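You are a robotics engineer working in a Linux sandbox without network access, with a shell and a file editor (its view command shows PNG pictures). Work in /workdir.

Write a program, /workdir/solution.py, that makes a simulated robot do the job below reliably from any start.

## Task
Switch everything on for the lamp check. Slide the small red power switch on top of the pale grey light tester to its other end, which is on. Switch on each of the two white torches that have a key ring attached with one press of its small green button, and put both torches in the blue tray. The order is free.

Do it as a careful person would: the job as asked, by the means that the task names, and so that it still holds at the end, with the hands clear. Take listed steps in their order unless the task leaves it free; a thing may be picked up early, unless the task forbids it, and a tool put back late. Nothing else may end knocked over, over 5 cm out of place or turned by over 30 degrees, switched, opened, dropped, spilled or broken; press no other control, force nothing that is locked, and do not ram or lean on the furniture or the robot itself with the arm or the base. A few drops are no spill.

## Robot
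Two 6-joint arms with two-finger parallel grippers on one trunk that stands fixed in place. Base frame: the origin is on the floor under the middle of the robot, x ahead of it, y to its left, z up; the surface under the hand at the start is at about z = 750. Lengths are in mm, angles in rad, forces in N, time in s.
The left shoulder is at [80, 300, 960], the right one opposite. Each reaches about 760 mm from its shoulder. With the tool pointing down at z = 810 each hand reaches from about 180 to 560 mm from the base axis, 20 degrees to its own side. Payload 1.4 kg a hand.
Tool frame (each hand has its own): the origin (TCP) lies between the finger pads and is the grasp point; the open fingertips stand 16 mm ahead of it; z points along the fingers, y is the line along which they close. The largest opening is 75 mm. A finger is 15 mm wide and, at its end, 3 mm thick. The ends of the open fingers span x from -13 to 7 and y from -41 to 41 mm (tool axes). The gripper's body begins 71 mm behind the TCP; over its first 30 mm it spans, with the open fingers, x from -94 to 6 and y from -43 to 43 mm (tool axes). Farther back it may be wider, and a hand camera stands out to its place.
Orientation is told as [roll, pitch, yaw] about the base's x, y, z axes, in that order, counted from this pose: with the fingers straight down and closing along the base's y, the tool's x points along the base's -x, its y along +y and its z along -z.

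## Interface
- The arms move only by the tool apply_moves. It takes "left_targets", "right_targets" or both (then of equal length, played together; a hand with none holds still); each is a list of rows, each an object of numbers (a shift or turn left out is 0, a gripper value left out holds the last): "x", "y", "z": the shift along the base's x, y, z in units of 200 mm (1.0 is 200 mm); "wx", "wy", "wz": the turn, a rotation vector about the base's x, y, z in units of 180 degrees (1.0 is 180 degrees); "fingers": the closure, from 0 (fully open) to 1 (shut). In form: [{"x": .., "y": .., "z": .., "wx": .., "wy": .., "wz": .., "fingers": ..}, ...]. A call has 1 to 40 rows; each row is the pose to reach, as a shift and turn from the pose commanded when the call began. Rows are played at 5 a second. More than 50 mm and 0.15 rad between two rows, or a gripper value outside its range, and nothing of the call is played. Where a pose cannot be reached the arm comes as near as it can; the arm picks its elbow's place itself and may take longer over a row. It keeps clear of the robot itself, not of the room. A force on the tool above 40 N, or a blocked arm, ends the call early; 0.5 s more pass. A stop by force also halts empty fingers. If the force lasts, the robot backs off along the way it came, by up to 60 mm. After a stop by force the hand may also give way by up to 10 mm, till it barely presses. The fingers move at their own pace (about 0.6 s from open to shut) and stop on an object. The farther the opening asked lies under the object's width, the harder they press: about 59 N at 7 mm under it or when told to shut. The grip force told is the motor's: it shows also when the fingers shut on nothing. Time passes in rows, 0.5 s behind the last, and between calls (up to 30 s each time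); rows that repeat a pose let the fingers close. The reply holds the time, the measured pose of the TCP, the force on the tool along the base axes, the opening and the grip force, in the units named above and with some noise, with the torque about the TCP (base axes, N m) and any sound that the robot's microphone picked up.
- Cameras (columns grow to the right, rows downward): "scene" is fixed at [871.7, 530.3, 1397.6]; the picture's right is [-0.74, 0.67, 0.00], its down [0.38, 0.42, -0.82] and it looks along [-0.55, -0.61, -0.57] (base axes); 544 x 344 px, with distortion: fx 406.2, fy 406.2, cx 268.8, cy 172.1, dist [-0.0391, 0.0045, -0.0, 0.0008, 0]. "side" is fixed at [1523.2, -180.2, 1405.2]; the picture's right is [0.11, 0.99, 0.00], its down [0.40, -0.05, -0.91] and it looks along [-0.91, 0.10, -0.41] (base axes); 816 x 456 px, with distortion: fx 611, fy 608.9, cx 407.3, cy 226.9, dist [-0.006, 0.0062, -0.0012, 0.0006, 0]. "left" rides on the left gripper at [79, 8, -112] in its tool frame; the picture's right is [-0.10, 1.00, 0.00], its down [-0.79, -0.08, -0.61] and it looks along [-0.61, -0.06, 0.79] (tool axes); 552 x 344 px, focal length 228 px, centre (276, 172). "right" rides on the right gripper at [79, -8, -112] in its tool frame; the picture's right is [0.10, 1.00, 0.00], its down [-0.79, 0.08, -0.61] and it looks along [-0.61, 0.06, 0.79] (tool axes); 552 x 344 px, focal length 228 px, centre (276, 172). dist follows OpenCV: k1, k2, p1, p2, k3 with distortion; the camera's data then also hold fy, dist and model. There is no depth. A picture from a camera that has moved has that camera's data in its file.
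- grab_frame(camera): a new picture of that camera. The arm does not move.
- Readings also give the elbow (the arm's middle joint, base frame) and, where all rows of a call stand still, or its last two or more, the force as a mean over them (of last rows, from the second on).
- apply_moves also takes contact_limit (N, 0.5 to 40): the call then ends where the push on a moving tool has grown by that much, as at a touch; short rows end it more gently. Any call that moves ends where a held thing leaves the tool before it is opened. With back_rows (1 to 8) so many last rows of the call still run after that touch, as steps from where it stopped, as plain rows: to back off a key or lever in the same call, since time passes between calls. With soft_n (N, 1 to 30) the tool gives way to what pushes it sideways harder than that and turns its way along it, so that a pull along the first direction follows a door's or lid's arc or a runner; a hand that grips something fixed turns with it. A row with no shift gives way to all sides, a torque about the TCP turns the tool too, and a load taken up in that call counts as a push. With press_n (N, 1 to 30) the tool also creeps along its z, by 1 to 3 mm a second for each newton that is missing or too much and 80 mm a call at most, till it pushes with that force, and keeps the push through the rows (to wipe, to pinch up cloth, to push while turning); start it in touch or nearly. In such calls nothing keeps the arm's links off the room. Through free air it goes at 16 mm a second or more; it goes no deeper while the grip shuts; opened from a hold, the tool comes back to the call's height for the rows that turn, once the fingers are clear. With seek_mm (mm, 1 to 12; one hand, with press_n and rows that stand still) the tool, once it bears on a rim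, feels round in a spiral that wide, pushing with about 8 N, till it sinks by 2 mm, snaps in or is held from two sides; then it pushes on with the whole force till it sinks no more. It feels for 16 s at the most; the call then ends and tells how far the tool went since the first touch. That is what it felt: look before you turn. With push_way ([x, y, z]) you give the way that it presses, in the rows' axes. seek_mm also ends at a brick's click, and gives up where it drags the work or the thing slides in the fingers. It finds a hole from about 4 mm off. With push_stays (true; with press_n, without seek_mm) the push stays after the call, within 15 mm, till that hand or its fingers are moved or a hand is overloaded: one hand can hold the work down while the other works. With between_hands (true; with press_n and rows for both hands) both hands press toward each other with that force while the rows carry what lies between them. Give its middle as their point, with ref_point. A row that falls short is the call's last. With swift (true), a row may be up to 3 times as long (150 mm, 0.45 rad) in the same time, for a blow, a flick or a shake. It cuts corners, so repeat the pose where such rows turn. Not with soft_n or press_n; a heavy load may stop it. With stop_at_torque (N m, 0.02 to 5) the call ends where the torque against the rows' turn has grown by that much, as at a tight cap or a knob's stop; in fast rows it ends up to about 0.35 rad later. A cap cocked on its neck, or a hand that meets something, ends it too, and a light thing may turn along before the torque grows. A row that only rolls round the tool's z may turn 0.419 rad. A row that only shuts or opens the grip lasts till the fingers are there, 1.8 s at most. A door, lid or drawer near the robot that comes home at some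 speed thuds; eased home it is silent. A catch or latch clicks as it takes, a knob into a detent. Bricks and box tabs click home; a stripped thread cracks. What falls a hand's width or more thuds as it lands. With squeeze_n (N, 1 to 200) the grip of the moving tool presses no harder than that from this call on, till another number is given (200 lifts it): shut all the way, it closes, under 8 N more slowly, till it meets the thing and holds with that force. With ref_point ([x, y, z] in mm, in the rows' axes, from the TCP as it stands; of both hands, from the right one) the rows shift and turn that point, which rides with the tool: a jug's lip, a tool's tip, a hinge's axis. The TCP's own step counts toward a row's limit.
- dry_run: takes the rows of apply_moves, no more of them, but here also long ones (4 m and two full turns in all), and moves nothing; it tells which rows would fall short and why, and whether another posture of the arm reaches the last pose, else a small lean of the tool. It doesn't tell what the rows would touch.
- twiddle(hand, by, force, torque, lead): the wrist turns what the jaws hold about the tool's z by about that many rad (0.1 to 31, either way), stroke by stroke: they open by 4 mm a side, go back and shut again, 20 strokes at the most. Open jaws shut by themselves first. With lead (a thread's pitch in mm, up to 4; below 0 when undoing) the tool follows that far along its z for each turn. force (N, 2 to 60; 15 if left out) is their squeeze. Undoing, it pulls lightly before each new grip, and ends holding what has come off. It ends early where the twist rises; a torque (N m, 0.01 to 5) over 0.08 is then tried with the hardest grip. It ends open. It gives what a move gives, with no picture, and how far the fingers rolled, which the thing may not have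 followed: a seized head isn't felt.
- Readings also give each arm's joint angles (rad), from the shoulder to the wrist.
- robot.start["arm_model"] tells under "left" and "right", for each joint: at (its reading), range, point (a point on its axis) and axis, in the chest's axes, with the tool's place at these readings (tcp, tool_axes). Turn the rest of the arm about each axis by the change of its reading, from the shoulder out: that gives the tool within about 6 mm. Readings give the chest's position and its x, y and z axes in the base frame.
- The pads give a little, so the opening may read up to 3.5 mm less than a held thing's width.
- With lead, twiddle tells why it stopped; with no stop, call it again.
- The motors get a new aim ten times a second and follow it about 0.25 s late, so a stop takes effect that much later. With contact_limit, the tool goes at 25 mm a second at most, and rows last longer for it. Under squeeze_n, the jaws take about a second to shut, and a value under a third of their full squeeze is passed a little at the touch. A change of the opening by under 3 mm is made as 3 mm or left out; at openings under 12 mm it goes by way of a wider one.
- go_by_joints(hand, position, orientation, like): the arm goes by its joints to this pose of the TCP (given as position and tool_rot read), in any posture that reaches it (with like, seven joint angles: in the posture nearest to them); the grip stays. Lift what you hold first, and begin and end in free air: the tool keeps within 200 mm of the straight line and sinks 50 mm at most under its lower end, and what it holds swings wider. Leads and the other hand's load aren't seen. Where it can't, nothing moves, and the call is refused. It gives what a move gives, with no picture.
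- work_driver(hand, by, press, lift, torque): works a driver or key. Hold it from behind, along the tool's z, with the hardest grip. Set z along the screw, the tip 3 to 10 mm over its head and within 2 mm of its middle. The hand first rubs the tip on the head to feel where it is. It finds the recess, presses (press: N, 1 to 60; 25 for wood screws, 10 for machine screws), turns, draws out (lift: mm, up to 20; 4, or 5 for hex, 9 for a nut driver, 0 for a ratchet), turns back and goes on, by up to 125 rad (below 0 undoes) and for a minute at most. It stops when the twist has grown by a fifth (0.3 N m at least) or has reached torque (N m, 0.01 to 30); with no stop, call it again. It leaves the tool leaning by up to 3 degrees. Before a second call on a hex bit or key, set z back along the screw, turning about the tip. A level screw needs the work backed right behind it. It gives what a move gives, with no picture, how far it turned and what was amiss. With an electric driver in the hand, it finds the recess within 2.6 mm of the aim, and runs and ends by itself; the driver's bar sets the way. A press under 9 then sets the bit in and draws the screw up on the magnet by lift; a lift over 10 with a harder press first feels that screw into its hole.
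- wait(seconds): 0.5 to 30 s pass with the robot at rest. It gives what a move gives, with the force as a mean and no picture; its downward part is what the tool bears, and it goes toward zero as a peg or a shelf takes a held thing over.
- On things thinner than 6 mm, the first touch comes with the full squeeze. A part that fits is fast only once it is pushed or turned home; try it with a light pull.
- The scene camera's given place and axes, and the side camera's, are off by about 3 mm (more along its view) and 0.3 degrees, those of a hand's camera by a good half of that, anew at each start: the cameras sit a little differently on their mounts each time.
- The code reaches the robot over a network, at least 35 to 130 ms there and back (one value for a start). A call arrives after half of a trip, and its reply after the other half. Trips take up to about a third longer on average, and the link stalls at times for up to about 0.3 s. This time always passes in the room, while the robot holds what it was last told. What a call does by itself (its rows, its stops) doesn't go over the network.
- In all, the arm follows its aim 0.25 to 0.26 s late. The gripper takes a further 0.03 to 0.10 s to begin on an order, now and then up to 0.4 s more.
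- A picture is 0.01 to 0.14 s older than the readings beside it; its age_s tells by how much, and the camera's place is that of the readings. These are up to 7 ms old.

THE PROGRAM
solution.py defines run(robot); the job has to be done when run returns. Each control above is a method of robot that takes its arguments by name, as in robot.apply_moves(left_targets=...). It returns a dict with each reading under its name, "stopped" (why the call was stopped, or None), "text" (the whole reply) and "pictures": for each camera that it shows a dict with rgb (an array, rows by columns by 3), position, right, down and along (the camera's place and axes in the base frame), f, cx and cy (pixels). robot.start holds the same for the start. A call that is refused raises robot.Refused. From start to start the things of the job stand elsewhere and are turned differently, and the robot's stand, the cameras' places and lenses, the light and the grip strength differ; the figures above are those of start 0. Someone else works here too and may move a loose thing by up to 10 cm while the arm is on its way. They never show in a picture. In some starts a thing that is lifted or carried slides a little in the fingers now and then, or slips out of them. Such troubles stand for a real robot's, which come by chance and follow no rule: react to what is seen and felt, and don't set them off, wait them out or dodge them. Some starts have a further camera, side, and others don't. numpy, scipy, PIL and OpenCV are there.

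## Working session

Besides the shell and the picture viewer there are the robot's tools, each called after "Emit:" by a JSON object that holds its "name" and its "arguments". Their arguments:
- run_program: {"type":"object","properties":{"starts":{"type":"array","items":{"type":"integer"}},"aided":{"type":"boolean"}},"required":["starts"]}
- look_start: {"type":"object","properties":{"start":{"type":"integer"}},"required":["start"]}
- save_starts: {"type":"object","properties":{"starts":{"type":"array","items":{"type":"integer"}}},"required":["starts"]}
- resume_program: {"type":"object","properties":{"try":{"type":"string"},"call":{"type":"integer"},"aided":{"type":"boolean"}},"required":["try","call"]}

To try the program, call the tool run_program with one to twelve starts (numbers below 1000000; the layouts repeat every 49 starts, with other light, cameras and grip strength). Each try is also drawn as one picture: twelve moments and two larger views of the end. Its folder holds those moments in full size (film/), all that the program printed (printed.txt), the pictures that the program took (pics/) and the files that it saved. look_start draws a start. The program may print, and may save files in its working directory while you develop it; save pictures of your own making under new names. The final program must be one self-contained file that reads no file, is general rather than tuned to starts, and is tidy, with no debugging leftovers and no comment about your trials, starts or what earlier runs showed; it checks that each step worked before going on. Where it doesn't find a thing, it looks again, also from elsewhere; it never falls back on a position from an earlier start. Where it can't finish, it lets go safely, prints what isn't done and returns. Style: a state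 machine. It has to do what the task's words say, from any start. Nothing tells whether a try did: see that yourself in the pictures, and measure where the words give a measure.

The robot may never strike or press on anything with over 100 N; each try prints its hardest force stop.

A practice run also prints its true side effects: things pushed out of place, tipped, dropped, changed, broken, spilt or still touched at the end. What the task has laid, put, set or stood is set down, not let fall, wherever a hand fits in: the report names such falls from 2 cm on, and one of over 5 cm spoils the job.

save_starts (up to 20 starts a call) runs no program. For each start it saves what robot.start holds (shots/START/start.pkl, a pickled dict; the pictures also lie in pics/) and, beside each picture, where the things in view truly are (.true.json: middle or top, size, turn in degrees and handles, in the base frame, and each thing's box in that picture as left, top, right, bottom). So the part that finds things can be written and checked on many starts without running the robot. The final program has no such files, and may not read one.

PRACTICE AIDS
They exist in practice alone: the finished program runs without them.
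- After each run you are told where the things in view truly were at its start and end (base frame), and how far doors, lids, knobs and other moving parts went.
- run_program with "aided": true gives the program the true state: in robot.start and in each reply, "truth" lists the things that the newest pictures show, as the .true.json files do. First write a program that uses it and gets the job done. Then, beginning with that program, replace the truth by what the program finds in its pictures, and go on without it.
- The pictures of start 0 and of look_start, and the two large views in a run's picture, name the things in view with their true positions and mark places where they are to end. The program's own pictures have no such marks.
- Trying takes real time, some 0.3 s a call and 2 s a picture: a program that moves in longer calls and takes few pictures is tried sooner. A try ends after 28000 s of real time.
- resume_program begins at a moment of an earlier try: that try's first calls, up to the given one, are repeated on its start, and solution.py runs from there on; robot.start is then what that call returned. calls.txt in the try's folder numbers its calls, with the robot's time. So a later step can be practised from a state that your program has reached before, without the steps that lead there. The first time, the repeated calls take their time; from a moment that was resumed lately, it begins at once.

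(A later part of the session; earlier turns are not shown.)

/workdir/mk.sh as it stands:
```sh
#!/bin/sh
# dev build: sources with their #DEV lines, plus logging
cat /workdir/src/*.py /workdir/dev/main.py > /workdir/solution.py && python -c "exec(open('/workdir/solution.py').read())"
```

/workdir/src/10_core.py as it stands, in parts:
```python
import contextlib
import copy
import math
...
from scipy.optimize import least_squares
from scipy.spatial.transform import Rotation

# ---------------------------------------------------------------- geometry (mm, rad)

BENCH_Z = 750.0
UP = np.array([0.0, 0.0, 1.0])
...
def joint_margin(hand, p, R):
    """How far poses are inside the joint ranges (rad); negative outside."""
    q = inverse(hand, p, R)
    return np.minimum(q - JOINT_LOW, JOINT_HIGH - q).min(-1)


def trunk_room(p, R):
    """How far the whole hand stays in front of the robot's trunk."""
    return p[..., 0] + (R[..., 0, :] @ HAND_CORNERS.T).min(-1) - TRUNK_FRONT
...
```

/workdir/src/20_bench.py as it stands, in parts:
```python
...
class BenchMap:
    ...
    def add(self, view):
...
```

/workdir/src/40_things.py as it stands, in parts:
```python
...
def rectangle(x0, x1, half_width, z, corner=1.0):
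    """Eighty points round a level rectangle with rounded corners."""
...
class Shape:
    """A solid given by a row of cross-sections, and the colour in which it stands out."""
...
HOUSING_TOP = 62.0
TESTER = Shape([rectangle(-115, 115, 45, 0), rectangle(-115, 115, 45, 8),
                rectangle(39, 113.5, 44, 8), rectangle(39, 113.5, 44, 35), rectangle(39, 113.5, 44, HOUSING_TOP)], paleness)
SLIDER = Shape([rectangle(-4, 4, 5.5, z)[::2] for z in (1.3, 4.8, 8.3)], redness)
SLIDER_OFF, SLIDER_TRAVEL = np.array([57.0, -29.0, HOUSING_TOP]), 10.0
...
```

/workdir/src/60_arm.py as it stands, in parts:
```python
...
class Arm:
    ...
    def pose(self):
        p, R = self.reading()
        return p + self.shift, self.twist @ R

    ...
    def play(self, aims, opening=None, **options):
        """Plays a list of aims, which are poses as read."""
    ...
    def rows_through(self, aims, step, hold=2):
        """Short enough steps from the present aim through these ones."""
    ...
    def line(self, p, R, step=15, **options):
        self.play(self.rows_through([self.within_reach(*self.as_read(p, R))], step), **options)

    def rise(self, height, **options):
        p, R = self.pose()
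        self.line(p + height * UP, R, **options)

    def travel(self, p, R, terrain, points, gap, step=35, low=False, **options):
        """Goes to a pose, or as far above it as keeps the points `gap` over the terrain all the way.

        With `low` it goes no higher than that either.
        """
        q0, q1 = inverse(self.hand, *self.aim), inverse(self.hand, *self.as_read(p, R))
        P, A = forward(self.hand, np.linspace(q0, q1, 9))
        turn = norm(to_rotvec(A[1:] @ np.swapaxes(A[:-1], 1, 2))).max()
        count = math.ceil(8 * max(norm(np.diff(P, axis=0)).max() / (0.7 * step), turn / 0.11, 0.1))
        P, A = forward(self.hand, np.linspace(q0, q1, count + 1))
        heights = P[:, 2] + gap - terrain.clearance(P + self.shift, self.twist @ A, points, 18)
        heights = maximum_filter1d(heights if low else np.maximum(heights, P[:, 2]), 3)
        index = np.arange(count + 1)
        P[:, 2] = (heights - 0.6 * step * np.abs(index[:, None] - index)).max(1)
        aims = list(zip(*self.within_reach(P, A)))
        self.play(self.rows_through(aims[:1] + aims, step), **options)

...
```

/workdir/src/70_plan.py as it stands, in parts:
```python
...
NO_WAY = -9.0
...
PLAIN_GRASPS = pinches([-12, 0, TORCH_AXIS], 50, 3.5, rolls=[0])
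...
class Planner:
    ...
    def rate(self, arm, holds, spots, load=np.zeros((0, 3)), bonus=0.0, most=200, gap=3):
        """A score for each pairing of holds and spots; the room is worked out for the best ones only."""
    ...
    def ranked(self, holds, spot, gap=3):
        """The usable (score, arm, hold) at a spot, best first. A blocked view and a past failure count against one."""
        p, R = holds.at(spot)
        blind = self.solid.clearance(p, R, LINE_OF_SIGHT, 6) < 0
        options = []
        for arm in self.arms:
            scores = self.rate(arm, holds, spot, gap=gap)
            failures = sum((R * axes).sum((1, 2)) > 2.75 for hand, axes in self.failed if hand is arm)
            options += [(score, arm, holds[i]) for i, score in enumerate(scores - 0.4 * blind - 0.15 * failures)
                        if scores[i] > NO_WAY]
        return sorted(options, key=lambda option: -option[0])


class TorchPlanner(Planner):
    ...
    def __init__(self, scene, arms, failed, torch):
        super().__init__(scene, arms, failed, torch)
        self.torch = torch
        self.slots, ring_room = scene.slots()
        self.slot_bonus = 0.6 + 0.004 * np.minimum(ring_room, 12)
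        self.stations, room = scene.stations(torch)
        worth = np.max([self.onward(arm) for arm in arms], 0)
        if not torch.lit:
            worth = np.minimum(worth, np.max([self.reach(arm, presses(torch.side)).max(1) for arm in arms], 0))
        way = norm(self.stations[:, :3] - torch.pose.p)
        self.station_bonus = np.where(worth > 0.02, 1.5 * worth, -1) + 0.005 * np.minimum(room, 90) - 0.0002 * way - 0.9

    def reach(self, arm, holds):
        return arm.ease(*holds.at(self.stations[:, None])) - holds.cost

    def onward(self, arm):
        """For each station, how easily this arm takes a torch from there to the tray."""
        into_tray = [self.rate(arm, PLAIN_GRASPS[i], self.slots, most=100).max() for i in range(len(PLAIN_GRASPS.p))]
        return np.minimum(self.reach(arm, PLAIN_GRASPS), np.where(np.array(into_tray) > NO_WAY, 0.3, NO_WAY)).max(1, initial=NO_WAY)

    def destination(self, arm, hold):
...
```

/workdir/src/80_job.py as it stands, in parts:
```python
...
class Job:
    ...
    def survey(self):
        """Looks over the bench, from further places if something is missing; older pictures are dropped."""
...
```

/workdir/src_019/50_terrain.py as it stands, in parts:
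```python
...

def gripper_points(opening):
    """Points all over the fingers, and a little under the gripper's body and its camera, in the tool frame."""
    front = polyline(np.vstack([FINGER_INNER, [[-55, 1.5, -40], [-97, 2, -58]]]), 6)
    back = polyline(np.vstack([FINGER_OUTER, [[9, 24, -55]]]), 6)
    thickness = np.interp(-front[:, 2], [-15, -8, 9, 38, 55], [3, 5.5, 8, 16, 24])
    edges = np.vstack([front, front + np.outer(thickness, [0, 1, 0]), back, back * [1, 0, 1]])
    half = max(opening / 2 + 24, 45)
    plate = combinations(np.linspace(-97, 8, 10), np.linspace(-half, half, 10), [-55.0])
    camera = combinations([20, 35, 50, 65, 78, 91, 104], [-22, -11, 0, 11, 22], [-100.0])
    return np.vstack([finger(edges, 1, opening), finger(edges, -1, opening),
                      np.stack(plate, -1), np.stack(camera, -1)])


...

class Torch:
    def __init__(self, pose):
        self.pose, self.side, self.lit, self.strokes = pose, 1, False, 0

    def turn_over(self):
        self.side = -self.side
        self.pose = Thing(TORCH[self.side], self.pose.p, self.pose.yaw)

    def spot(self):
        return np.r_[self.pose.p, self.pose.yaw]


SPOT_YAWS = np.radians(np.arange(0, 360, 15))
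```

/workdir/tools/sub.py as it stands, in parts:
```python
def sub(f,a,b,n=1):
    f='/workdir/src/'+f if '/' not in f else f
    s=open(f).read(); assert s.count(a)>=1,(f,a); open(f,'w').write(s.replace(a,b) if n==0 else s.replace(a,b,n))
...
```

```bash
cd /workdir && cat > /tmp/e.py <<'E'
import sys; sys.path.insert(0,'tools')
from sub import *
sub('src/10_core.py','import contextlib\n','''"""Lamp check: slides the tester's switch on, lights the two torches with key rings and lays them in the blue tray.

The joint readings are too rough for this, so each hand picture is located on the bench's print, and the things are
found by fitting their outlines. A torch is lit by squeezing its button against its other flank; where no hand can do
that, it is first laid on a better spot. The states are the methods of `Job`:

    survey -> choose -> slide | press | pick -> carry -> set_down -> choose ... -> survey -> choose -> finish

A step that fails its check leads to `recover` and from there to a new survey.
"""
import contextlib
''')
sub('src/60_arm.py','''    def rise(self, height, **options):
        p, R = self.pose()
        self.line(p + height * UP, R, **options)
''','''    def rise(self, height):
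        p, R = self.pose()
        self.line(p + height * UP, R)
''')
sub('src/60_arm.py',"gap, step=35, low=False, **options):","gap, step=35, low=False):")
sub('src/60_arm.py',"self.play(self.rows_through(aims[:1] + aims, step), **options)","self.play(self.rows_through(aims[:1] + aims, step))")
sub('src/40_things.py','''TESTER = Shape([rectangle(-115, 115, 45, 0), rectangle(-115, 115, 45, 8),
                rectangle(39, 113.5, 44, 8), rectangle(39, 113.5, 44, 35), rectangle(39, 113.5, 44, HOUSING_TOP)], paleness)
''','''TESTER = Shape([rectangle(-115, 115, 45, z) for z in (0, 8)]
               + [rectangle(39, 113.5, 44, z) for z in (8, 35, HOUSING_TOP)], paleness)
''')
sub('src/50_terrain.py','''.min(-1)



class Scene''','''.min(-1)


class Scene''')
sub('src/50_terrain.py','''

SPOT_YAWS = np.radians(np.arange(0, 360, 15))
''','')
sub('src/50_terrain.py','''def gripper_points(opening):''','''SPOT_YAWS = np.radians(np.arange(0, 360, 15))


def gripper_points(opening):''')
sub('src/50_terrain.py','''class Torch:
''','''class Torch:
    """What is known of a torch: its pose, its button's side, whether it is lit and how often that was tried."""

''')
sub('src/70_plan.py','''        into_tray = [self.rate(arm, PLAIN_GRASPS[i], self.slots, most=100).max() for i in range(len(PLAIN_GRASPS.p))]
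        return np.minimum(self.reach(arm, PLAIN_GRASPS), np.where(np.array(into_tray) > NO_WAY, 0.3, NO_WAY)).max(1, initial=NO_WAY)
''','''        into_tray = [self.rate(arm, hold, self.slots, most=100).max() > NO_WAY for hold in PLAIN_GRASPS]
        return np.minimum(self.reach(arm, PLAIN_GRASPS), np.where(into_tray, 0.3, NO_WAY)).max(1, initial=NO_WAY)
''')
sub('src/70_plan.py','''        self.station_bonus = np.where(worth > 0.02, 1.5 * worth, -1) + 0.005 * np.minimum(room, 90) - 0.0002 * way - 0.9
''','''        self.station_bonus = np.where(worth > 0.02, 1.5 * worth - 0.9, -1.9) + np.minimum(room, 90) / 200 - way / 5000
''')
sub('src/70_plan.py','''"""The usable (score, arm, hold) at a spot, best first. A blocked view and a past failure count against one."""''','''"""The usable (score, arm, hold) at a spot, best first; a blocked view or a failure counts against one."""''')
E
python /tmp/e.py; cat > fin.sh <<'E'
#!/bin/sh
cat /workdir/src/*.py | grep -v '#DEV' > /tmp/final.py
python - <<'P'
import re
t=open('/tmp/final.py').read().rstrip('\n')+'\n'
t=re.sub(r'\n+(# -{60,})',r'\n\n\n\1',t)
t=t.replace('Rotation\n\n\n# ---','Rotation\n\n# ---',1)
open('/tmp/final.py','w').write(t)
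P
E
chmod +x fin.sh; ./fin.sh; awk 'length>120{print FILENAME": "FNR": "length}' /tmp/final.py; python -m pyflakes /tmp/final.py; python -m pycodestyle --max-line-length=120 /tmp/final.py | head; grep -nE "robot\.(note|log)|open\(|print\(" /tmp/final.py; python - <<'E'
import re,ast
t=open('/tmp/final.py').read()
names=set()
for n in ast.walk(ast.parse(t)):
    if isinstance(n,(ast.FunctionDef,ast.ClassDef)): names.add(n.name)
    if isinstance(n,ast.Name) and isinstance(n.ctx,ast.Store): names.add(n.id)
    if isinstance(n,ast.Attribute) and isinstance(n.ctx,ast.Store): names.add(n.attr)
print([n for n in names if len(re.findall(r'\b'+n+r'\b',t))<2])
E
wc -l /tmp/final.py
```

```text
1224:                print("Trouble:", trouble)
1229:        print("Not done: " + "; ".join(self.undone()) if self.undone() else "Done.")
['__getitem__']
1542 /tmp/final.py
python3.13: No module named pyflakes
python3.13: No module named pycodestyle
```

```bash
cd /workdir && ./mk.sh; python -c "print([n%49 for n in (123456,654321,777700,500002,314159,271830)])"
```

```text
[25, 24, 21, 6, 20, 27]
```

Emit:
{"name": "run_program", "arguments": {"starts": [70,71,72,73,74,75,76,77,78,123456,654321,777700]}}

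```text
start 70: the program ran to its end; ended at 319 s after 230 calls; force stops 0; side effects: none; picture: runs/031_start70/film.png
truly, at the start (base frame, mm): tester power slider middle [597.0, 271.0, 817.0], slid to 0.0 (shut 0.0, open 10.0); torch middle [508.0, 104.0, 762.0], turned -79.0 degrees; blue parts tray middle [418.0, -97.0, 770.0], turned 170.0 degrees; torch middle [649.0, 215.0, 762.0], turned 64.0 degrees; light tester middle [540.0, 300.0, 781.0], turned -90.0 degrees; microfibre cloth middle [448.0, -613.0, 753.0], its own corners [[556.0, -715.0, 753.0], [551.0, -511.0, 753.0], [345.0, -515.0, 753.0], [350.0, -719.0, 754.0]], 100% lying open; mating upper half middle [720.0, 188.0, 757.0], turned 41.0 degrees; index card middle [660.0, -520.0, 751.0], turned 90.0 degrees; lower shell middle [735.0, 149.0, 757.0], turned 71.0 degrees; press ram middle [740.0, 520.0, 910.0], slid to -0.0 (shut 0.0, open 52.0); press lever middle [689.0, 562.0, 1002.0], turned to -0.0 degrees (shut 0.0, open 100.0); light module middle [734.0, 89.0, 757.0], turned -131.0 degrees; hair tie middle [817.0, -312.0, 811.0], turned 90.0 degrees; tuck box lid middle [820.0, -320.0, 804.0], turned to -0.0 degrees (shut 0.0, open 150.0); mating upper half middle [780.0, 143.0, 757.0], turned -166.0 degrees; tuck box middle [817.0, -320.0, 777.0], turned 90.0 degrees
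truly, at the end (base frame, mm): tester power slider middle [607.0, 271.0, 817.0], slid to 9.9 (shut 0.0, open 10.0); torch middle [414.0, -135.0, 766.0], turned -58.0 degrees; blue parts tray middle [418.0, -97.0, 770.0], turned 170.0 degrees; torch middle [447.0, -66.0, 766.0], turned 33.0 degrees; light tester middle [540.0, 300.0, 781.0], turned -90.0 degrees; microfibre cloth middle [448.0, -613.0, 753.0], its own corners [[556.0, -715.0, 753.0], [551.0, -511.0, 753.0], [345.0, -515.0, 753.0], [350.0, -719.0, 754.0]], 100% lying open; mating upper half middle [720.0, 188.0, 757.0], turned 41.0 degrees; index card middle [660.0, -520.0, 751.0], turned 90.0 degrees; lower shell middle [735.0, 149.0, 757.0], turned 71.0 degrees; press ram middle [740.0, 520.0, 910.0], slid to -0.0 (shut 0.0, open 52.0); press lever middle [689.0, 562.0, 1002.0], turned to -0.0 degrees (shut 0.0, open 100.0); light module middle [734.0, 89.0, 757.0], turned -131.0 degrees; hair tie middle [817.0, -312.0, 811.0], turned 90.0 degrees; mating upper half middle [780.0, 143.0, 757.0], turned -166.0 degrees; tuck box lid middle [820.0, -320.0, 804.0], turned to -0.0 degrees (shut 0.0, open 150.0); mating upper half middle [799.0, 185.0, 755.0], turned 161.0 degrees
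truly, parts that move: tester power slider slides from 0 (shut) to 10 (open) mm: 0 at the start, 0 to 10 on the way, 9.9 at the end; press ram slides from 0 (shut) to 52 (open) mm: -0 at the start, -0 to -0 on the way, -0 at the end; press lever turns from 0 (shut) to 100 (open) degrees: -0 at the start, -0 to -0 on the way, -0 at the end; tuck box lid turns from 0 (shut) to 150 (open) degrees: -0 at the start, -0 to -0 on the way, -0 at the end; screwdriver direction slider slides from 0 (shut) to 7 (open) mm: 0 at the start, 0 to 0 on the way, 0 at the end; torch button slides from 0 (shut) to 1 (open) mm: -0 at the start, -0 to -0 on the way, -0 at the end
Done.

start 71: the program ran to its end; ended at 313 s after 227 calls; force stops 0; side effects: none; picture: runs/031_start71/film.png
truly, at the start (base frame, mm): tester power slider middle [597.0, 171.0, 817.0], slid to 0.0 (shut 0.0, open 10.0); torch middle [455.0, 24.0, 762.0], turned -72.0 degrees; blue parts tray middle [563.0, -211.0, 770.0], turned -35.0 degrees; torch middle [578.0, 49.0, 762.0], turned 110.0 degrees; light tester middle [540.0, 200.0, 781.0], turned -90.0 degrees; press lever middle [689.0, 462.0, 1002.0], turned to -0.0 degrees (shut 0.0, open 100.0); press ram middle [740.0, 420.0, 910.0], slid to -0.0 (shut 0.0, open 52.0); screw jar middle [610.0, 610.0, 780.0], turned 90.0 degrees; steel parts dish middle [450.0, 670.0, 767.0], turned 90.0 degrees; mating upper half middle [720.0, 88.0, 757.0], turned 41.0 degrees; torch middle [690.0, 570.0, 762.0], turned 159.0 degrees; light module middle [731.0, -70.0, 755.0], turned -96.0 degrees; index card middle [660.0, -620.0, 751.0], turned 90.0 degrees; hair tie middle [817.0, -412.0, 811.0], turned 90.0 degrees; microfibre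 cloth middle [448.0, -713.0, 753.0], its own corners [[556.0, -815.0, 753.0], [551.0, -611.0, 753.0], [345.0, -615.0, 753.0], [350.0, -819.0, 754.0]], 100% lying open; light module middle [770.0, -109.0, 755.0], turned -80.0 degrees
truly, at the end (base frame, mm): tester power slider middle [607.0, 171.0, 817.0], slid to 10.0 (shut 0.0, open 10.0); torch middle [541.0, -243.0, 766.0], turned -169.0 degrees; blue parts tray middle [563.0, -211.0, 770.0], turned -36.0 degrees; torch middle [587.0, -182.0, 766.0], turned 56.0 degrees; light tester middle [540.0, 200.0, 781.0], turned -90.0 degrees; press lever middle [689.0, 462.0, 1002.0], turned to -0.0 degrees (shut 0.0, open 100.0); press ram middle [740.0, 420.0, 910.0], slid to -0.0 (shut 0.0, open 52.0); screw jar middle [610.0, 610.0, 780.0], turned 90.0 degrees; steel parts dish middle [450.0, 670.0, 767.0], turned 90.0 degrees; mating upper half middle [720.0, 88.0, 757.0], turned 41.0 degrees; torch middle [690.0, 570.0, 762.0], turned 159.0 degrees; light module middle [731.0, -70.0, 755.0], turned -96.0 degrees; hair tie middle [817.0, -412.0, 811.0], turned 90.0 degrees; light module middle [770.0, -109.0, 755.0], turned -80.0 degrees; index card middle [660.0, -620.0, 751.0], turned 90.0 degrees; lower shell middle [735.0, 49.0, 757.0], turned 71.0 degrees
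truly, parts that move: tester power slider slides from 0 (shut) to 10 (open) mm: 0 at the start, 0 to 10 on the way, 10 at the end; press lever turns from 0 (shut) to 100 (open) degrees: -0 at the start, -0 to -0 on the way, -0 at the end; press ram slides from 0 (shut) to 52 (open) mm: -0 at the start, -0 to -0 on the way, -0 at the end; tuck box lid turns from 0 (shut) to 150 (open) degrees: -0 at the start, -0 to -0 on the way, -0 at the end; torch button slides from 0 (shut) to 1 (open) mm: -0 at the start, -0 to 0.8 on the way, -0 at the end
Done.

start 72: the program ran to its end; ended at 338 s after 228 calls; force stops 0; side effects: none; picture: runs/031_start72/film.png
truly, at the start (base frame, mm): tester power slider middle [497.0, 221.0, 817.0], slid to 0.0 (shut 0.0, open 10.0); torch middle [363.0, 41.0, 762.0], turned -111.0 degrees; blue parts tray middle [297.0, -144.0, 770.0], turned 116.0 degrees; torch middle [553.0, 147.0, 763.0], turned 158.0 degrees; light tester middle [440.0, 250.0, 781.0], turned -90.0 degrees; press ram middle [640.0, 470.0, 910.0], slid to -0.0 (shut 0.0, open 52.0); mating upper half middle [620.0, 137.0, 757.0], turned 42.0 degrees; press lever middle [589.0, 512.0, 1002.0], turned to -0.0 degrees (shut 0.0, open 100.0); hair tie middle [717.0, -362.0, 811.0], turned 90.0 degrees; lower shell middle [635.0, 99.0, 757.0], turned 71.0 degrees; tuck box lid middle [720.0, -370.0, 804.0], turned to -0.0 degrees (shut 0.0, open 150.0); index card middle [560.0, -570.0, 751.0], turned 90.0 degrees; tuck box middle [717.0, -370.0, 777.0], turned 90.0 degrees; mating upper half middle [699.0, 135.0, 755.0], turned 161.0 degrees; mating upper half middle [680.0, 93.0, 757.0], turned -166.0 degrees; light module middle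 [634.0, 39.0, 757.0], turned -131.0 degrees
truly, at the end (base frame, mm): tester power slider middle [507.0, 221.0, 817.0], slid to 10.0 (shut 0.0, open 10.0); torch button middle [326.0, -148.0, 764.0], slid to -0.0 (shut 0.0, open 1.0); torch middle [326.0, -135.0, 766.0], turned -32.0 degrees; blue parts tray middle [297.0, -144.0, 770.0], turned 116.0 degrees; torch middle [254.0, -141.0, 766.0], turned -168.0 degrees; light tester middle [440.0, 250.0, 781.0], turned -90.0 degrees; press ram middle [640.0, 470.0, 910.0], slid to -0.0 (shut 0.0, open 52.0); mating upper half middle [620.0, 137.0, 757.0], turned 42.0 degrees; press lever middle [589.0, 512.0, 1002.0], turned to -0.0 degrees (shut 0.0, open 100.0); hair tie middle [717.0, -362.0, 811.0], turned 90.0 degrees; lower shell middle [635.0, 99.0, 757.0], turned 71.0 degrees; index card middle [560.0, -570.0, 751.0], turned 90.0 degrees; tuck box lid middle [720.0, -370.0, 804.0], turned to -0.0 degrees (shut 0.0, open 150.0); tuck box middle [717.0, -370.0, 777.0], turned 90.0 degrees; mating upper half middle [699.0, 135.0, 755.0], turned 161.0 degrees; mating upper half middle [680.0, 93.0, 757.0], turned -166.0 degrees
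truly, parts that move: tester power slider slides from 0 (shut) to 10 (open) mm: 0 at the start, 0 to 10 on the way, 10 at the end; press ram slides from 0 (shut) to 52 (open) mm: -0 at the start, -0 to -0 on the way, -0 at the end; press lever turns from 0 (shut) to 100 (open) degrees: -0 at the start, -0 to -0 on the way, -0 at the end; tuck box lid turns from 0 (shut) to 150 (open) degrees: -0 at the start, -0 to -0 on the way, -0 at the end; screwdriver direction slider slides from 0 (shut) to 7 (open) mm: 0 at the start, 0 to 0 on the way, 0 at the end; torch button slides from 0 (shut) to 1 (open) mm: -0 at the start, -0 to -0 on the way, -0 at the end
Done.

start 73: the program ran to its end; ended at 361 s after 254 calls; force stops 0; side effects: none; picture: runs/031_start73/film.png
truly, at the start (base frame, mm): tester power slider middle [547.0, 221.0, 817.0], slid to 0.0 (shut 0.0, open 10.0); torch middle [399.0, 123.0, 762.0], turned -16.0 degrees; blue parts tray middle [463.0, -200.0, 770.0], turned -81.0 degrees; torch middle [594.0, 135.0, 762.0], turned -49.0 degrees; light tester middle [490.0, 250.0, 781.0], turned -90.0 degrees; press ram middle [690.0, 470.0, 910.0], slid to -0.0 (shut 0.0, open 52.0); press lever middle [639.0, 512.0, 1002.0], turned to -0.0 degrees (shut 0.0, open 100.0); mating upper half middle [670.0, 138.0, 757.0], turned 41.0 degrees; index card middle [610.0, -570.0, 751.0], turned 90.0 degrees; lower shell middle [685.0, 99.0, 757.0], turned 71.0 degrees; hair tie middle [767.0, -362.0, 811.0], turned 90.0 degrees; tuck box lid middle [770.0, -370.0, 804.0], turned to -0.0 degrees (shut 0.0, open 150.0); microfibre cloth middle [398.0, -663.0, 753.0], its own corners [[506.0, -765.0, 753.0], [501.0, -561.0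, 753.0], [295.0, -565.0, 753.0], [300.0, -769.0, 754.0]], 100% lying open; tuck box middle [767.0, -370.0, 777.0], turned 90.0 degrees; light module middle [684.0, 39.0, 757.0], turned -131.0 degrees; screw jar middle [560.0, 660.0, 780.0], turned 90.0 degrees
truly, at the end (base frame, mm): tester power slider middle [557.0, 221.0, 817.0], slid to 10.0 (shut 0.0, open 10.0); torch middle [497.0, -172.0, 767.0], turned 39.0 degrees; blue parts tray middle [463.0, -200.0, 770.0], turned -81.0 degrees; torch middle [428.0, -205.0, 767.0], turned -171.0 degrees; light tester middle [490.0, 250.0, 781.0], turned -90.0 degrees; press ram middle [690.0, 470.0, 910.0], slid to -0.0 (shut 0.0, open 52.0); mating upper half middle [670.0, 138.0, 757.0], turned 41.0 degrees; press lever middle [639.0, 512.0, 1002.0], turned to -0.0 degrees (shut 0.0, open 100.0); lower shell middle [685.0, 99.0, 757.0], turned 71.0 degrees; index card middle [610.0, -570.0, 751.0], turned 90.0 degrees; hair tie middle [767.0, -362.0, 811.0], turned 90.0 degrees; tuck box lid middle [770.0, -370.0, 804.0], turned to -0.0 degrees (shut 0.0, open 150.0); microfibre cloth middle [398.0, -663.0, 753.0], its own corners [[506.0, -765.0, 753.0], [501.0, -561.0, 753.0], [295.0, -565.0, 753.0], [300.0, -769.0, 754.0]], 100% lying open; tuck box middle [767.0, -370.0, 777.0], turned 90.0 degrees; light module middle [684.0, 39.0, 757.0], turned -131.0 degrees; mating upper half middle [749.0, 135.0, 755.0], turned 161.0 degrees
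truly, parts that move: tester power slider slides from 0 (shut) to 10 (open) mm: 0 at the start, 0 to 10 on the way, 10 at the end; press ram slides from 0 (shut) to 52 (open) mm: -0 at the start, -0 to -0 on the way, -0 at the end; press lever turns from 0 (shut) to 100 (open) degrees: -0 at the start, -0 to -0 on the way, -0 at the end; tuck box lid turns from 0 (shut) to 150 (open) degrees: -0 at the start, -0 to -0 on the way, -0 at the end; torch button slides from 0 (shut) to 1 (open) mm: -0 at the start, -0 to -0 on the way, -0 at the end
Trouble: the torch is not where it was
Done.

start 74: the program ran to its end; ended at 321 s after 227 calls; force stops 0; side effects: none; picture: runs/031_start74/film.png
truly, at the start (base frame, mm): tester power slider middle [547.0, 271.0, 817.0], slid to 0.0 (shut 0.0, open 10.0); torch middle [374.0, 94.0, 762.0], turned -87.0 degrees; blue parts tray middle [450.0, -214.0, 770.0], turned 8.0 degrees; torch middle [572.0, -16.0, 762.0], turned 93.0 degrees; light tester middle [490.0, 300.0, 781.0], turned -90.0 degrees; mating upper half middle [670.0, 188.0, 757.0], turned 41.0 degrees; index card middle [610.0, -520.0, 751.0], turned 90.0 degrees; microfibre cloth middle [398.0, -613.0, 753.0], its own corners [[506.0, -715.0, 753.0], [501.0, -511.0, 753.0], [295.0, -515.0, 753.0], [300.0, -719.0, 754.0]], 100% lying open; lower shell middle [685.0, 149.0, 757.0], turned 71.0 degrees; press ram middle [690.0, 520.0, 910.0], slid to -0.0 (shut 0.0, open 52.0); hair tie middle [767.0, -312.0, 811.0], turned 90.0 degrees; press lever middle [639.0, 562.0, 1002.0], turned to -0.0 degrees (shut 0.0, open 100.0); light module middle [684.0, 89.0, 757.0], turned -131.0 degrees; tuck box lid middle [770.0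, -320.0, 804.0], turned to -0.0 degrees (shut 0.0, open 150.0); tuck box middle [767.0, -320.0, 777.0], turned 90.0 degrees; mating upper half middle [730.0, 143.0, 757.0], turned -166.0 degrees
truly, at the end (base frame, mm): tester power slider middle [557.0, 271.0, 817.0], slid to 10.0 (shut 0.0, open 10.0); torch middle [455.0, -250.0, 766.0], turned -142.0 degrees; blue parts tray middle [450.0, -214.0, 770.0], turned 8.0 degrees; torch middle [442.0, -181.0, 767.0], turned 98.0 degrees; light tester middle [490.0, 300.0, 781.0], turned -90.0 degrees; mating upper half middle [670.0, 188.0, 757.0], turned 41.0 degrees; index card middle [610.0, -520.0, 751.0], turned 90.0 degrees; microfibre cloth middle [398.0, -613.0, 753.0], its own corners [[506.0, -715.0, 753.0], [501.0, -511.0, 753.0], [295.0, -515.0, 753.0], [300.0, -719.0, 754.0]], 100% lying open; lower shell middle [685.0, 149.0, 757.0], turned 71.0 degrees; press ram middle [690.0, 520.0, 910.0], slid to -0.0 (shut 0.0, open 52.0); hair tie middle [767.0, -312.0, 811.0], turned 90.0 degrees; press lever middle [639.0, 562.0, 1002.0], turned to -0.0 degrees (shut 0.0, open 100.0); light module middle [684.0, 89.0, 757.0], turned -131.0 degrees; tuck box lid middle [770.0, -320.0, 804.0], turned to -0.0 degrees (shut 0.0, open 150.0); tuck box middle [767.0, -320.0, 777.0], turned 90.0 degrees; mating upper half middle [730.0, 143.0, 757.0], turned -166.0 degrees
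truly, parts that move: tester power slider slides from 0 (shut) to 10 (open) mm: 0 at the start, 0 to 10 on the way, 10 at the end; press ram slides from 0 (shut) to 52 (open) mm: -0 at the start, -0 to -0 on the way, -0 at the end; press lever turns from 0 (shut) to 100 (open) degrees: -0 at the start, -0 to -0 on the way, -0 at the end; tuck box lid turns from 0 (shut) to 150 (open) degrees: -0 at the start, -0 to -0 on the way, -0 at the end; torch button slides from 0 (shut) to 1 (open) mm: -0 at the start, -0 to 0.8 on the way, -0 at the end; module switch slides from 0 (shut) to 0 (open) mm: -0 at the start, -0 to -0 on the way, -0 at the end
Done.

start 75: the program ran to its end; ended at 262 s after 192 calls; force stops 0; side effects: none; picture: runs/031_start75/film.png
truly, at the start (base frame, mm): tester power slider middle [547.0, 271.0, 817.0], slid to 0.0 (shut 0.0, open 10.0); torch button middle [377.0, 19.0, 764.0], slid to -0.0 (shut 0.0, open 1.0); torch middle [372.0, 8.0, 762.0], turned 123.0 degrees; blue parts tray middle [505.0, -190.0, 770.0], turned -7.0 degrees; torch middle [507.0, 48.0, 762.0], turned 58.0 degrees; light tester middle [490.0, 300.0, 781.0], turned -90.0 degrees; mating upper half middle [670.0, 188.0, 757.0], turned 41.0 degrees; index card middle [610.0, -520.0, 751.0], turned 90.0 degrees; microfibre cloth middle [398.0, -613.0, 753.0], its own corners [[506.0, -715.0, 753.0], [501.0, -511.0, 753.0], [295.0, -515.0, 753.0], [300.0, -719.0, 754.0]], 100% lying open; lower shell middle [685.0, 149.0, 757.0], turned 71.0 degrees; press ram middle [690.0, 520.0, 910.0], slid to -0.0 (shut 0.0, open 52.0); hair tie middle [767.0, -312.0, 811.0], turned 90.0 degrees; light module middle [684.0, 89.0, 757.0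], turned -131.0 degrees; tuck box lid middle [770.0, -320.0, 804.0], turned to -0.0 degrees (shut 0.0, open 150.0); mating upper half middle [730.0, 143.0, 757.0], turned -166.0 degrees; tuck box middle [767.0, -320.0, 777.0], turned 90.0 degrees
truly, at the end (base frame, mm): tester power slider middle [557.0, 271.0, 817.0], slid to 10.0 (shut 0.0, open 10.0); torch middle [512.0, -152.0, 767.0], turned 36.0 degrees; blue parts tray middle [505.0, -190.0, 770.0], turned -7.0 degrees; torch middle [504.0, -226.0, 767.0], turned -22.0 degrees; light tester middle [490.0, 300.0, 781.0], turned -90.0 degrees; mating upper half middle [670.0, 188.0, 757.0], turned 41.0 degrees; index card middle [610.0, -520.0, 751.0], turned 90.0 degrees; microfibre cloth middle [398.0, -613.0, 753.0], its own corners [[506.0, -715.0, 753.0], [501.0, -511.0, 753.0], [295.0, -515.0, 753.0], [300.0, -719.0, 754.0]], 100% lying open; lower shell middle [685.0, 149.0, 757.0], turned 71.0 degrees; press ram middle [690.0, 520.0, 910.0], slid to -0.0 (shut 0.0, open 52.0); light module middle [684.0, 89.0, 757.0], turned -131.0 degrees; tuck box lid middle [770.0, -320.0, 804.0], turned to -0.0 degrees (shut 0.0, open 150.0); tuck box middle [767.0, -320.0, 777.0], turned 90.0 degrees; mating upper half middle [730.0, 143.0, 757.0], turned -166.0 degrees; mating upper half middle [749.0, 185.0, 755.0], turned 161.0 degrees; light module middle [681.0, 30.0, 755.0], turned -96.0 degrees
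truly, parts that move: tester power slider slides from 0 (shut) to 10 (open) mm: 0 at the start, 0 to 10 on the way, 10 at the end; torch button slides from 0 (shut) to 1 (open) mm: -0 at the start, -0 to -0 on the way, -0 at the end; press ram slides from 0 (shut) to 52 (open) mm: -0 at the start, -0 to -0 on the way, -0 at the end; tuck box lid turns from 0 (shut) to 150 (open) degrees: -0 at the start, -0 to -0 on the way, -0 at the end; screwdriver direction slider slides from 0 (shut) to 7 (open) mm: 0 at the start, 0 to 0 on the way, 0 at the end
Done.

start 76: the program ran to its end; ended at 292 s after 207 calls; force stops 0; side effects: none; picture: runs/031_start76/film.png
truly, at the start (base frame, mm): tester power slider middle [372.0, 260.0, 817.0], slid to 0.0 (shut 0.0, open 10.0); torch middle [337.0, 80.0, 762.0], turned -146.0 degrees; blue parts tray middle [588.0, -218.0, 770.0], turned -68.0 degrees; torch middle [433.0, 201.0, 762.0], turned 59.0 degrees; light tester middle [311.0, 240.0, 781.0], turned -45.0 degrees; mating upper half middle [518.0, 288.0, 757.0], turned 86.0 degrees; lower shell middle [556.0, 271.0, 757.0], turned 116.0 degrees; mating upper half middle [576.0, 342.0, 755.0], turned -154.0 degrees; mating upper half middle [592.0, 299.0, 757.0], turned -121.0 degrees; mating upper half middle [606.0, 363.0, 775.0], turned 164.0 degrees; screwdriver direction slider middle [529.0, 485.0, 787.0], slid to 0.0 (shut 0.0, open 7.0); cordless screwdriver middle [539.0, 478.0, 770.0], turned -102.0 degrees; light module middle [598.0, 228.0, 757.0], turned -86.0 degrees; press ram middle [297.0, 537.0, 910.0], slid to -0.0 (shut 0.0, open 52.0); screwdriver run key middle [555.0, 479.0, 787.0], slid to -0.0 (shut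 0.0, open 2.0); screw basket middle [538.0, 478.0, 770.0], turned 135.0 degrees
truly, at the end (base frame, mm): tester power slider middle [379.0, 267.0, 817.0], slid to 10.0 (shut 0.0, open 10.0); torch middle [554.0, -234.0, 766.0], turned -145.0 degrees; blue parts tray middle [587.0, -219.0, 770.0], turned -68.0 degrees; torch middle [622.0, -207.0, 767.0], turned 6.0 degrees; light tester middle [311.0, 240.0, 781.0], turned -45.0 degrees; mating upper half middle [518.0, 288.0, 757.0], turned 86.0 degrees; lower shell middle [556.0, 271.0, 757.0], turned 116.0 degrees; mating upper half middle [576.0, 342.0, 755.0], turned -154.0 degrees; mating upper half middle [592.0, 299.0, 757.0], turned -121.0 degrees; mating upper half middle [606.0, 363.0, 775.0], turned 164.0 degrees; light module middle [598.0, 228.0, 757.0], turned -86.0 degrees; cordless screwdriver middle [539.0, 478.0, 770.0], turned -102.0 degrees; screwdriver run key middle [555.0, 479.0, 787.0], slid to -0.0 (shut 0.0, open 2.0); screw basket middle [538.0, 478.0, 770.0], turned 135.0 degrees; press ram middle [297.0, 537.0, 910.0], slid to -0.0 (shut 0.0, open 52.0); mating upper half middle [621.0, 286.0, 759.0], turned 157.0 degrees
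truly, parts that move: tester power slider slides from 0 (shut) to 10 (open) mm: 0 at the start, 0 to 10 on the way, 10 at the end; screwdriver direction slider slides from 0 (shut) to 7 (open) mm: 0 at the start, 0 to 0 on the way, 0 at the end; press ram slides from 0 (shut) to 52 (open) mm: -0 at the start, -0 to -0 on the way, -0 at the end; screwdriver run key slides from 0 (shut) to 2 (open) mm: -0 at the start, -0 to -0 on the way, -0 at the end; torch button slides from 0 (shut) to 1 (open) mm: -0 at the start, -0 to -0 on the way, -0 at the end
Done.

start 77: the program ran to its end; ended at 280 s after 197 calls; force stops 0; side effects: none; picture: runs/031_start77/film.png
truly, at the start (base frame, mm): tester power slider middle [547.0, 171.0, 817.0], slid to 0.0 (shut 0.0, open 10.0); torch middle [389.0, -4.0, 762.0], turned -103.0 degrees; blue parts tray middle [493.0, -180.0, 770.0], turned 168.0 degrees; torch middle [515.0, 30.0, 762.0], turned 88.0 degrees; light tester middle [490.0, 200.0, 781.0], turned -90.0 degrees; press lever middle [639.0, 462.0, 1002.0], turned to -0.0 degrees (shut 0.0, open 100.0); press ram middle [690.0, 420.0, 910.0], slid to -0.0 (shut 0.0, open 52.0); screw jar middle [560.0, 610.0, 780.0], turned 90.0 degrees; mating upper half middle [670.0, 88.0, 757.0], turned 41.0 degrees; torch middle [640.0, 570.0, 762.0], turned 159.0 degrees; hair tie middle [767.0, -412.0, 811.0], turned 90.0 degrees; steel parts dish middle [400.0, 670.0, 767.0], turned 90.0 degrees; light module middle [681.0, -70.0, 755.0], turned -96.0 degrees; light module middle [720.0, -109.0, 755.0], turned -80.0 degrees; tuck box lid middle [770.0, -420.0, 804.0], turned to -0.0 degrees (shut 0.0, open 150.0); lower shell middle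 [685.0, 49.0, 757.0], turned 71.0 degrees
truly, at the end (base frame, mm): tester power slider middle [557.0, 171.0, 817.0], slid to 10.0 (shut 0.0, open 10.0); torch middle [486.0, -217.0, 766.0], turned -176.0 degrees; blue parts tray middle [493.0, -180.0, 770.0], turned 168.0 degrees; torch middle [502.0, -148.0, 767.0], turned 79.0 degrees; light tester middle [490.0, 200.0, 781.0], turned -90.0 degrees; press lever middle [639.0, 462.0, 1002.0], turned to -0.0 degrees (shut 0.0, open 100.0); press ram middle [690.0, 420.0, 910.0], slid to -0.0 (shut 0.0, open 52.0); screw jar middle [560.0, 610.0, 780.0], turned 90.0 degrees; mating upper half middle [670.0, 88.0, 757.0], turned 41.0 degrees; torch middle [640.0, 570.0, 762.0], turned 159.0 degrees; hair tie middle [767.0, -412.0, 811.0], turned 90.0 degrees; light module middle [681.0, -70.0, 755.0], turned -96.0 degrees; steel parts dish middle [400.0, 670.0, 767.0], turned 90.0 degrees; light module middle [720.0, -109.0, 755.0], turned -80.0 degrees; tuck box lid middle [770.0, -420.0, 804.0], turned to -0.0 degrees (shut 0.0, open 150.0); lower shell middle [685.0, 49.0, 757.0], turned 71.0 degrees
truly, parts that move: tester power slider slides from 0 (shut) to 10 (open) mm: 0 at the start, 0 to 10 on the way, 10 at the end; press lever turns from 0 (shut) to 100 (open) degrees: -0 at the start, -0 to -0 on the way, -0 at the end; press ram slides from 0 (shut) to 52 (open) mm: -0 at the start, -0 to -0 on the way, -0 at the end; tuck box lid turns from 0 (shut) to 150 (open) degrees: -0 at the start, -0 to -0 on the way, -0 at the end; screwdriver direction slider slides from 0 (shut) to 7 (open) mm: 0 at the start, 0 to 0 on the way, 0 at the end; torch button slides from 0 (shut) to 1 (open) mm: -0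 at the start, -0 to -0 on the way, -0 at the end
Done.

start 78: the program ran to its end; ended at 355 s after 249 calls; force stops 0; side effects: none; picture: runs/031_start78/film.png
truly, at the start (base frame, mm): tester power slider middle [597.0, 171.0, 817.0], slid to 0.0 (shut 0.0, open 10.0); torch middle [429.0, -102.0, 762.0], turned 95.0 degrees; blue parts tray middle [467.0, -291.0, 770.0], turned 1.0 degrees; torch middle [595.0, 4.0, 762.0], turned -103.0 degrees; light tester middle [540.0, 200.0, 781.0], turned -90.0 degrees; press lever middle [689.0, 462.0, 1002.0], turned to -0.0 degrees (shut 0.0, open 100.0); press ram middle [740.0, 420.0, 910.0], slid to -0.0 (shut 0.0, open 52.0); screw jar middle [610.0, 610.0, 780.0], turned 90.0 degrees; steel parts dish middle [450.0, 670.0, 767.0], turned 90.0 degrees; mating upper half middle [720.0, 88.0, 757.0], turned 41.0 degrees; torch middle [690.0, 570.0, 762.0], turned 159.0 degrees; light module middle [731.0, -70.0, 755.0], turned -96.0 degrees; index card middle [660.0, -620.0, 751.0], turned 90.0 degrees; microfibre cloth middle [448.0, -713.0, 753.0], its own corners [[556.0, -815.0, 753.0], [551.0, -611.0, 753.0], [345.0, -615.0, 753.0], [350.0, -819.0, 754.0]], 100% lying open; hair tie middle [817.0, -412.0, 811.0], turned 90.0 degrees; light module middle [770.0, -109.0, 755.0], turned -80.0 degrees
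truly, at the end (base frame, mm): tester power slider middle [607.0, 171.0, 817.0], slid to 10.0 (shut 0.0, open 10.0); torch middle [470.0, -328.0, 766.0], turned -91.0 degrees; blue parts tray middle [467.0, -291.0, 770.0], turned 1.0 degrees; torch middle [468.0, -254.0, 766.0], turned 121.0 degrees; light tester middle [540.0, 200.0, 781.0], turned -90.0 degrees; press lever middle [689.0, 462.0, 1002.0], turned to -0.0 degrees (shut 0.0, open 100.0); press ram middle [740.0, 420.0, 910.0], slid to -0.0 (shut 0.0, open 52.0); screw jar middle [610.0, 610.0, 780.0], turned 90.0 degrees; steel parts dish middle [450.0, 670.0, 767.0], turned 90.0 degrees; mating upper half middle [720.0, 88.0, 757.0], turned 41.0 degrees; torch middle [690.0, 570.0, 762.0], turned 159.0 degrees; light module middle [731.0, -70.0, 755.0], turned -96.0 degrees; hair tie middle [817.0, -412.0, 811.0], turned 90.0 degrees; index card middle [660.0, -620.0, 751.0], turned 90.0 degrees; light module middle [770.0, -109.0, 755.0], turned -80.0 degrees; lower shell middle [735.0, 49.0, 757.0], turned 71.0 degrees
truly, parts that move: tester power slider slides from 0 (shut) to 10 (open) mm: 0 at the start, 0 to 10 on the way, 10 at the end; press lever turns from 0 (shut) to 100 (open) degrees: -0 at the start, -0 to -0 on the way, -0 at the end; press ram slides from 0 (shut) to 52 (open) mm: -0 at the start, -0 to -0 on the way, -0 at the end; tuck box lid turns from 0 (shut) to 150 (open) degrees: -0 at the start, -0 to -0 on the way, -0 at the end; screwdriver direction slider slides from 0 (shut) to 7 (open) mm: 0 at the start, 0 to 0 on the way, 0 at the end; torch button slides from 0 (shut) to 1 (open) mm: -0 at the start, -0 to 0.4 on the way, -0 at the end
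Done.

start 123456: the program ran to its end; ended at 316 s after 216 calls; force stops 0; side effects: none; picture: runs/031_start123456/film.png
truly, at the start (base frame, mm): tester power slider middle [547.0, 271.0, 817.0], slid to 0.0 (shut 0.0, open 10.0); torch middle [374.0, 94.0, 762.0], turned -87.0 degrees; blue parts tray middle [450.0, -214.0, 770.0], turned 8.0 degrees; torch middle [572.0, -16.0, 762.0], turned 93.0 degrees; light tester middle [490.0, 300.0, 781.0], turned -90.0 degrees; mating upper half middle [670.0, 188.0, 757.0], turned 41.0 degrees; index card middle [610.0, -520.0, 751.0], turned 90.0 degrees; microfibre cloth middle [398.0, -613.0, 753.0], its own corners [[506.0, -715.0, 753.0], [501.0, -511.0, 753.0], [295.0, -515.0, 753.0], [300.0, -719.0, 754.0]], 100% lying open; lower shell middle [685.0, 149.0, 757.0], turned 71.0 degrees; press ram middle [690.0, 520.0, 910.0], slid to -0.0 (shut 0.0, open 52.0); hair tie middle [767.0, -312.0, 811.0], turned 90.0 degrees; press lever middle [639.0, 562.0, 1002.0], turned to -0.0 degrees (shut 0.0, open 100.0); light module middle [684.0, 89.0, 757.0], turned -131.0 degrees; tuck box lid middle [770.0, -320.0, 804.0], turned to -0.0 degrees (shut 0.0, open 150.0); tuck box middle [767.0, -320.0, 777.0], turned 90.0 degrees; mating upper half middle [730.0, 143.0, 757.0], turned -166.0 degrees
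truly, at the end (base frame, mm): tester power slider middle [557.0, 271.0, 817.0], slid to 10.0 (shut 0.0, open 10.0); torch middle [447.0, -172.0, 766.0], turned 117.0 degrees; blue parts tray middle [450.0, -214.0, 770.0], turned 8.0 degrees; torch middle [457.0, -250.0, 767.0], turned -82.0 degrees; light tester middle [490.0, 300.0, 781.0], turned -90.0 degrees; mating upper half middle [670.0, 188.0, 757.0], turned 41.0 degrees; index card middle [610.0, -520.0, 751.0], turned 90.0 degrees; microfibre cloth middle [398.0, -613.0, 753.0], its own corners [[506.0, -715.0, 753.0], [501.0, -511.0, 753.0], [295.0, -515.0, 753.0], [300.0, -719.0, 754.0]], 100% lying open; lower shell middle [685.0, 149.0, 757.0], turned 71.0 degrees; press ram middle [690.0, 520.0, 910.0], slid to -0.0 (shut 0.0, open 52.0); hair tie middle [767.0, -312.0, 811.0], turned 90.0 degrees; light module middle [684.0, 89.0, 757.0], turned -131.0 degrees; press lever middle [639.0, 562.0, 1002.0], turned to -0.0 degrees (shut 0.0, open 100.0); tuck box lid middle [770.0, -320.0, 804.0], turned to -0.0 degrees (shut 0.0, open 150.0); mating upper half middle [730.0, 143.0, 757.0], turned -166.0 degrees; tuck box middle [767.0, -320.0, 777.0], turned 90.0 degrees
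truly, parts that move: tester power slider slides from 0 (shut) to 10 (open) mm: 0 at the start, 0 to 10 on the way, 10 at the end; press ram slides from 0 (shut) to 52 (open) mm: -0 at the start, -0 to -0 on the way, -0 at the end; press lever turns from 0 (shut) to 100 (open) degrees: -0 at the start, -0 to -0 on the way, -0 at the end; tuck box lid turns from 0 (shut) to 150 (open) degrees: -0 at the start, -0 to -0 on the way, -0 at the end; screwdriver direction slider slides from 0 (shut) to 7 (open) mm: 0 at the start, 0 to 0 on the way, 0 at the end; torch button slides from 0 (shut) to 1 (open) mm: -0 at the start, -0 to -0 on the way, -0 at the end
Done.

start 654321: the program ran to its end; ended at 297 s after 216 calls; force stops 0; side effects: none; picture: runs/031_start654321/film.png
truly, at the start (base frame, mm): tester power slider middle [547.0, 221.0, 817.0], slid to 0.0 (shut 0.0, open 10.0); torch middle [399.0, 123.0, 762.0], turned -16.0 degrees; blue parts tray middle [463.0, -200.0, 770.0], turned -81.0 degrees; torch middle [594.0, 135.0, 762.0], turned -49.0 degrees; light tester middle [490.0, 250.0, 781.0], turned -90.0 degrees; press ram middle [690.0, 470.0, 910.0], slid to -0.0 (shut 0.0, open 52.0); mating upper half middle [670.0, 138.0, 757.0], turned 41.0 degrees; index card middle [610.0, -570.0, 751.0], turned 90.0 degrees; lower shell middle [685.0, 99.0, 757.0], turned 71.0 degrees; hair tie middle [767.0, -362.0, 811.0], turned 90.0 degrees; microfibre cloth middle [398.0, -663.0, 753.0], its own corners [[506.0, -765.0, 753.0], [501.0, -561.0, 753.0], [295.0, -565.0, 753.0], [300.0, -769.0, 754.0]], 100% lying open; tuck box lid middle [770.0, -370.0, 804.0], turned to -0.0 degrees (shut 0.0, open 150.0); tuck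 box middle [767.0, -370.0, 777.0], turned 90.0 degrees; light module middle [684.0, 39.0, 757.0], turned -131.0 degrees; screw jar middle [560.0, 660.0, 780.0], turned 90.0 degrees; mating upper half middle [749.0, 135.0, 755.0], turned 161.0 degrees
truly, at the end (base frame, mm): tester power slider middle [557.0, 221.0, 817.0], slid to 10.0 (shut 0.0, open 10.0); torch middle [497.0, -174.0, 766.0], turned 38.0 degrees; blue parts tray middle [463.0, -200.0, 770.0], turned -81.0 degrees; torch middle [427.0, -207.0, 766.0], turned -142.0 degrees; light tester middle [490.0, 250.0, 781.0], turned -90.0 degrees; press ram middle [690.0, 470.0, 910.0], slid to -0.0 (shut 0.0, open 52.0); mating upper half middle [670.0, 138.0, 757.0], turned 41.0 degrees; index card middle [610.0, -570.0, 751.0], turned 90.0 degrees; lower shell middle [685.0, 99.0, 757.0], turned 71.0 degrees; hair tie middle [767.0, -362.0, 811.0], turned 90.0 degrees; tuck box lid middle [770.0, -370.0, 804.0], turned to -0.0 degrees (shut 0.0, open 150.0); microfibre cloth middle [398.0, -663.0, 753.0], its own corners [[506.0, -765.0, 753.0], [501.0, -561.0, 753.0], [295.0, -565.0, 753.0], [300.0, -769.0, 754.0]], 100% lying open; tuck box middle [767.0, -370.0, 777.0], turned 90.0 degrees; light module middle [684.0, 39.0, 757.0], turned -131.0 degrees; mating upper half middle [749.0, 135.0, 755.0], turned 161.0 degrees; mating upper half middle [730.0, 93.0, 757.0], turned -166.0 degrees
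truly, parts that move: tester power slider slides from 0 (shut) to 10 (open) mm: 0 at the start, 0 to 10 on the way, 10 at the end; press ram slides from 0 (shut) to 52 (open) mm: -0 at the start, -0 to -0 on the way, -0 at the end; tuck box lid turns from 0 (shut) to 150 (open) degrees: -0 at the start, -0 to -0 on the way, -0 at the end; press lever turns from 0 (shut) to 100 (open) degrees: -0 at the start, -0 to -0 on the way, -0 at the end; torch button slides from 0 (shut) to 1 (open) mm: -0 at the start, -0 to -0 on the way, -0 at the end
Done.

start 777700: the program ran to its end; ended at 323 s after 227 calls; force stops 0; side effects: none; picture: runs/031_start777700/film.png
truly, at the start (base frame, mm): tester power slider middle [597.0, 271.0, 817.0], slid to 0.0 (shut 0.0, open 10.0); torch middle [508.0, 104.0, 762.0], turned -79.0 degrees; blue parts tray middle [418.0, -97.0, 770.0], turned 170.0 degrees; torch middle [649.0, 215.0, 762.0], turned 64.0 degrees; light tester middle [540.0, 300.0, 781.0], turned -90.0 degrees; microfibre cloth middle [448.0, -613.0, 753.0], its own corners [[556.0, -715.0, 753.0], [551.0, -511.0, 753.0], [345.0, -515.0, 753.0], [350.0, -719.0, 754.0]], 100% lying open; mating upper half middle [720.0, 188.0, 757.0], turned 41.0 degrees; index card middle [660.0, -520.0, 751.0], turned 90.0 degrees; lower shell middle [735.0, 149.0, 757.0], turned 71.0 degrees; press ram middle [740.0, 520.0, 910.0], slid to -0.0 (shut 0.0, open 52.0); press lever middle [689.0, 562.0, 1002.0], turned to -0.0 degrees (shut 0.0, open 100.0); light module middle [734.0, 89.0, 757.0], turned -131.0 degrees; hair tie middle [817.0, -312.0, 811.0], turned 90.0 degrees; tuck box lid middle [820.0, -320.0, 804.0], turned to -0.0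 degrees (shut 0.0, open 150.0); mating upper half middle [780.0, 143.0, 757.0], turned -166.0 degrees; tuck box middle [817.0, -320.0, 777.0], turned 90.0 degrees
truly, at the end (base frame, mm): tester power slider middle [607.0, 271.0, 817.0], slid to 9.9 (shut 0.0, open 10.0); torch middle [409.0, -133.0, 767.0], turned -70.0 degrees; blue parts tray middle [418.0, -97.0, 770.0], turned 170.0 degrees; torch middle [446.0, -67.0, 766.0], turned 35.0 degrees; light tester middle [540.0, 300.0, 781.0], turned -90.0 degrees; microfibre cloth middle [448.0, -613.0, 753.0], its own corners [[556.0, -715.0, 753.0], [551.0, -511.0, 753.0], [345.0, -515.0, 753.0], [350.0, -719.0, 754.0]], 100% lying open; mating upper half middle [720.0, 188.0, 757.0], turned 41.0 degrees; index card middle [660.0, -520.0, 751.0], turned 90.0 degrees; lower shell middle [735.0, 149.0, 757.0], turned 71.0 degrees; press ram middle [740.0, 520.0, 910.0], slid to -0.0 (shut 0.0, open 52.0); press lever middle [689.0, 562.0, 1002.0], turned to -0.0 degrees (shut 0.0, open 100.0); light module middle [734.0, 89.0, 757.0], turned -131.0 degrees; hair tie middle [817.0, -312.0, 811.0], turned 90.0 degrees; mating upper half middle [780.0, 143.0, 757.0], turned -166.0 degrees; tuck box lid middle [820.0, -320.0, 804.0], turned to -0.0 degrees (shut 0.0, open 150.0); mating upper half middle [799.0, 185.0, 755.0], turned 161.0 degrees
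truly, parts that move: tester power slider slides from 0 (shut) to 10 (open) mm: 0 at the start, 0 to 10 on the way, 9.9 at the end; press ram slides from 0 (shut) to 52 (open) mm: -0 at the start, -0 to -0 on the way, -0 at the end; press lever turns from 0 (shut) to 100 (open) degrees: -0 at the start, -0 to -0 on the way, -0 at the end; tuck box lid turns from 0 (shut) to 150 (open) degrees: -0 at the start, -0 to -0 on the way, -0 at the end; torch button slides from 0 (shut) to 1 (open) mm: -0 at the start, -0 to -0 on the way, -0 at the end
Done.
```

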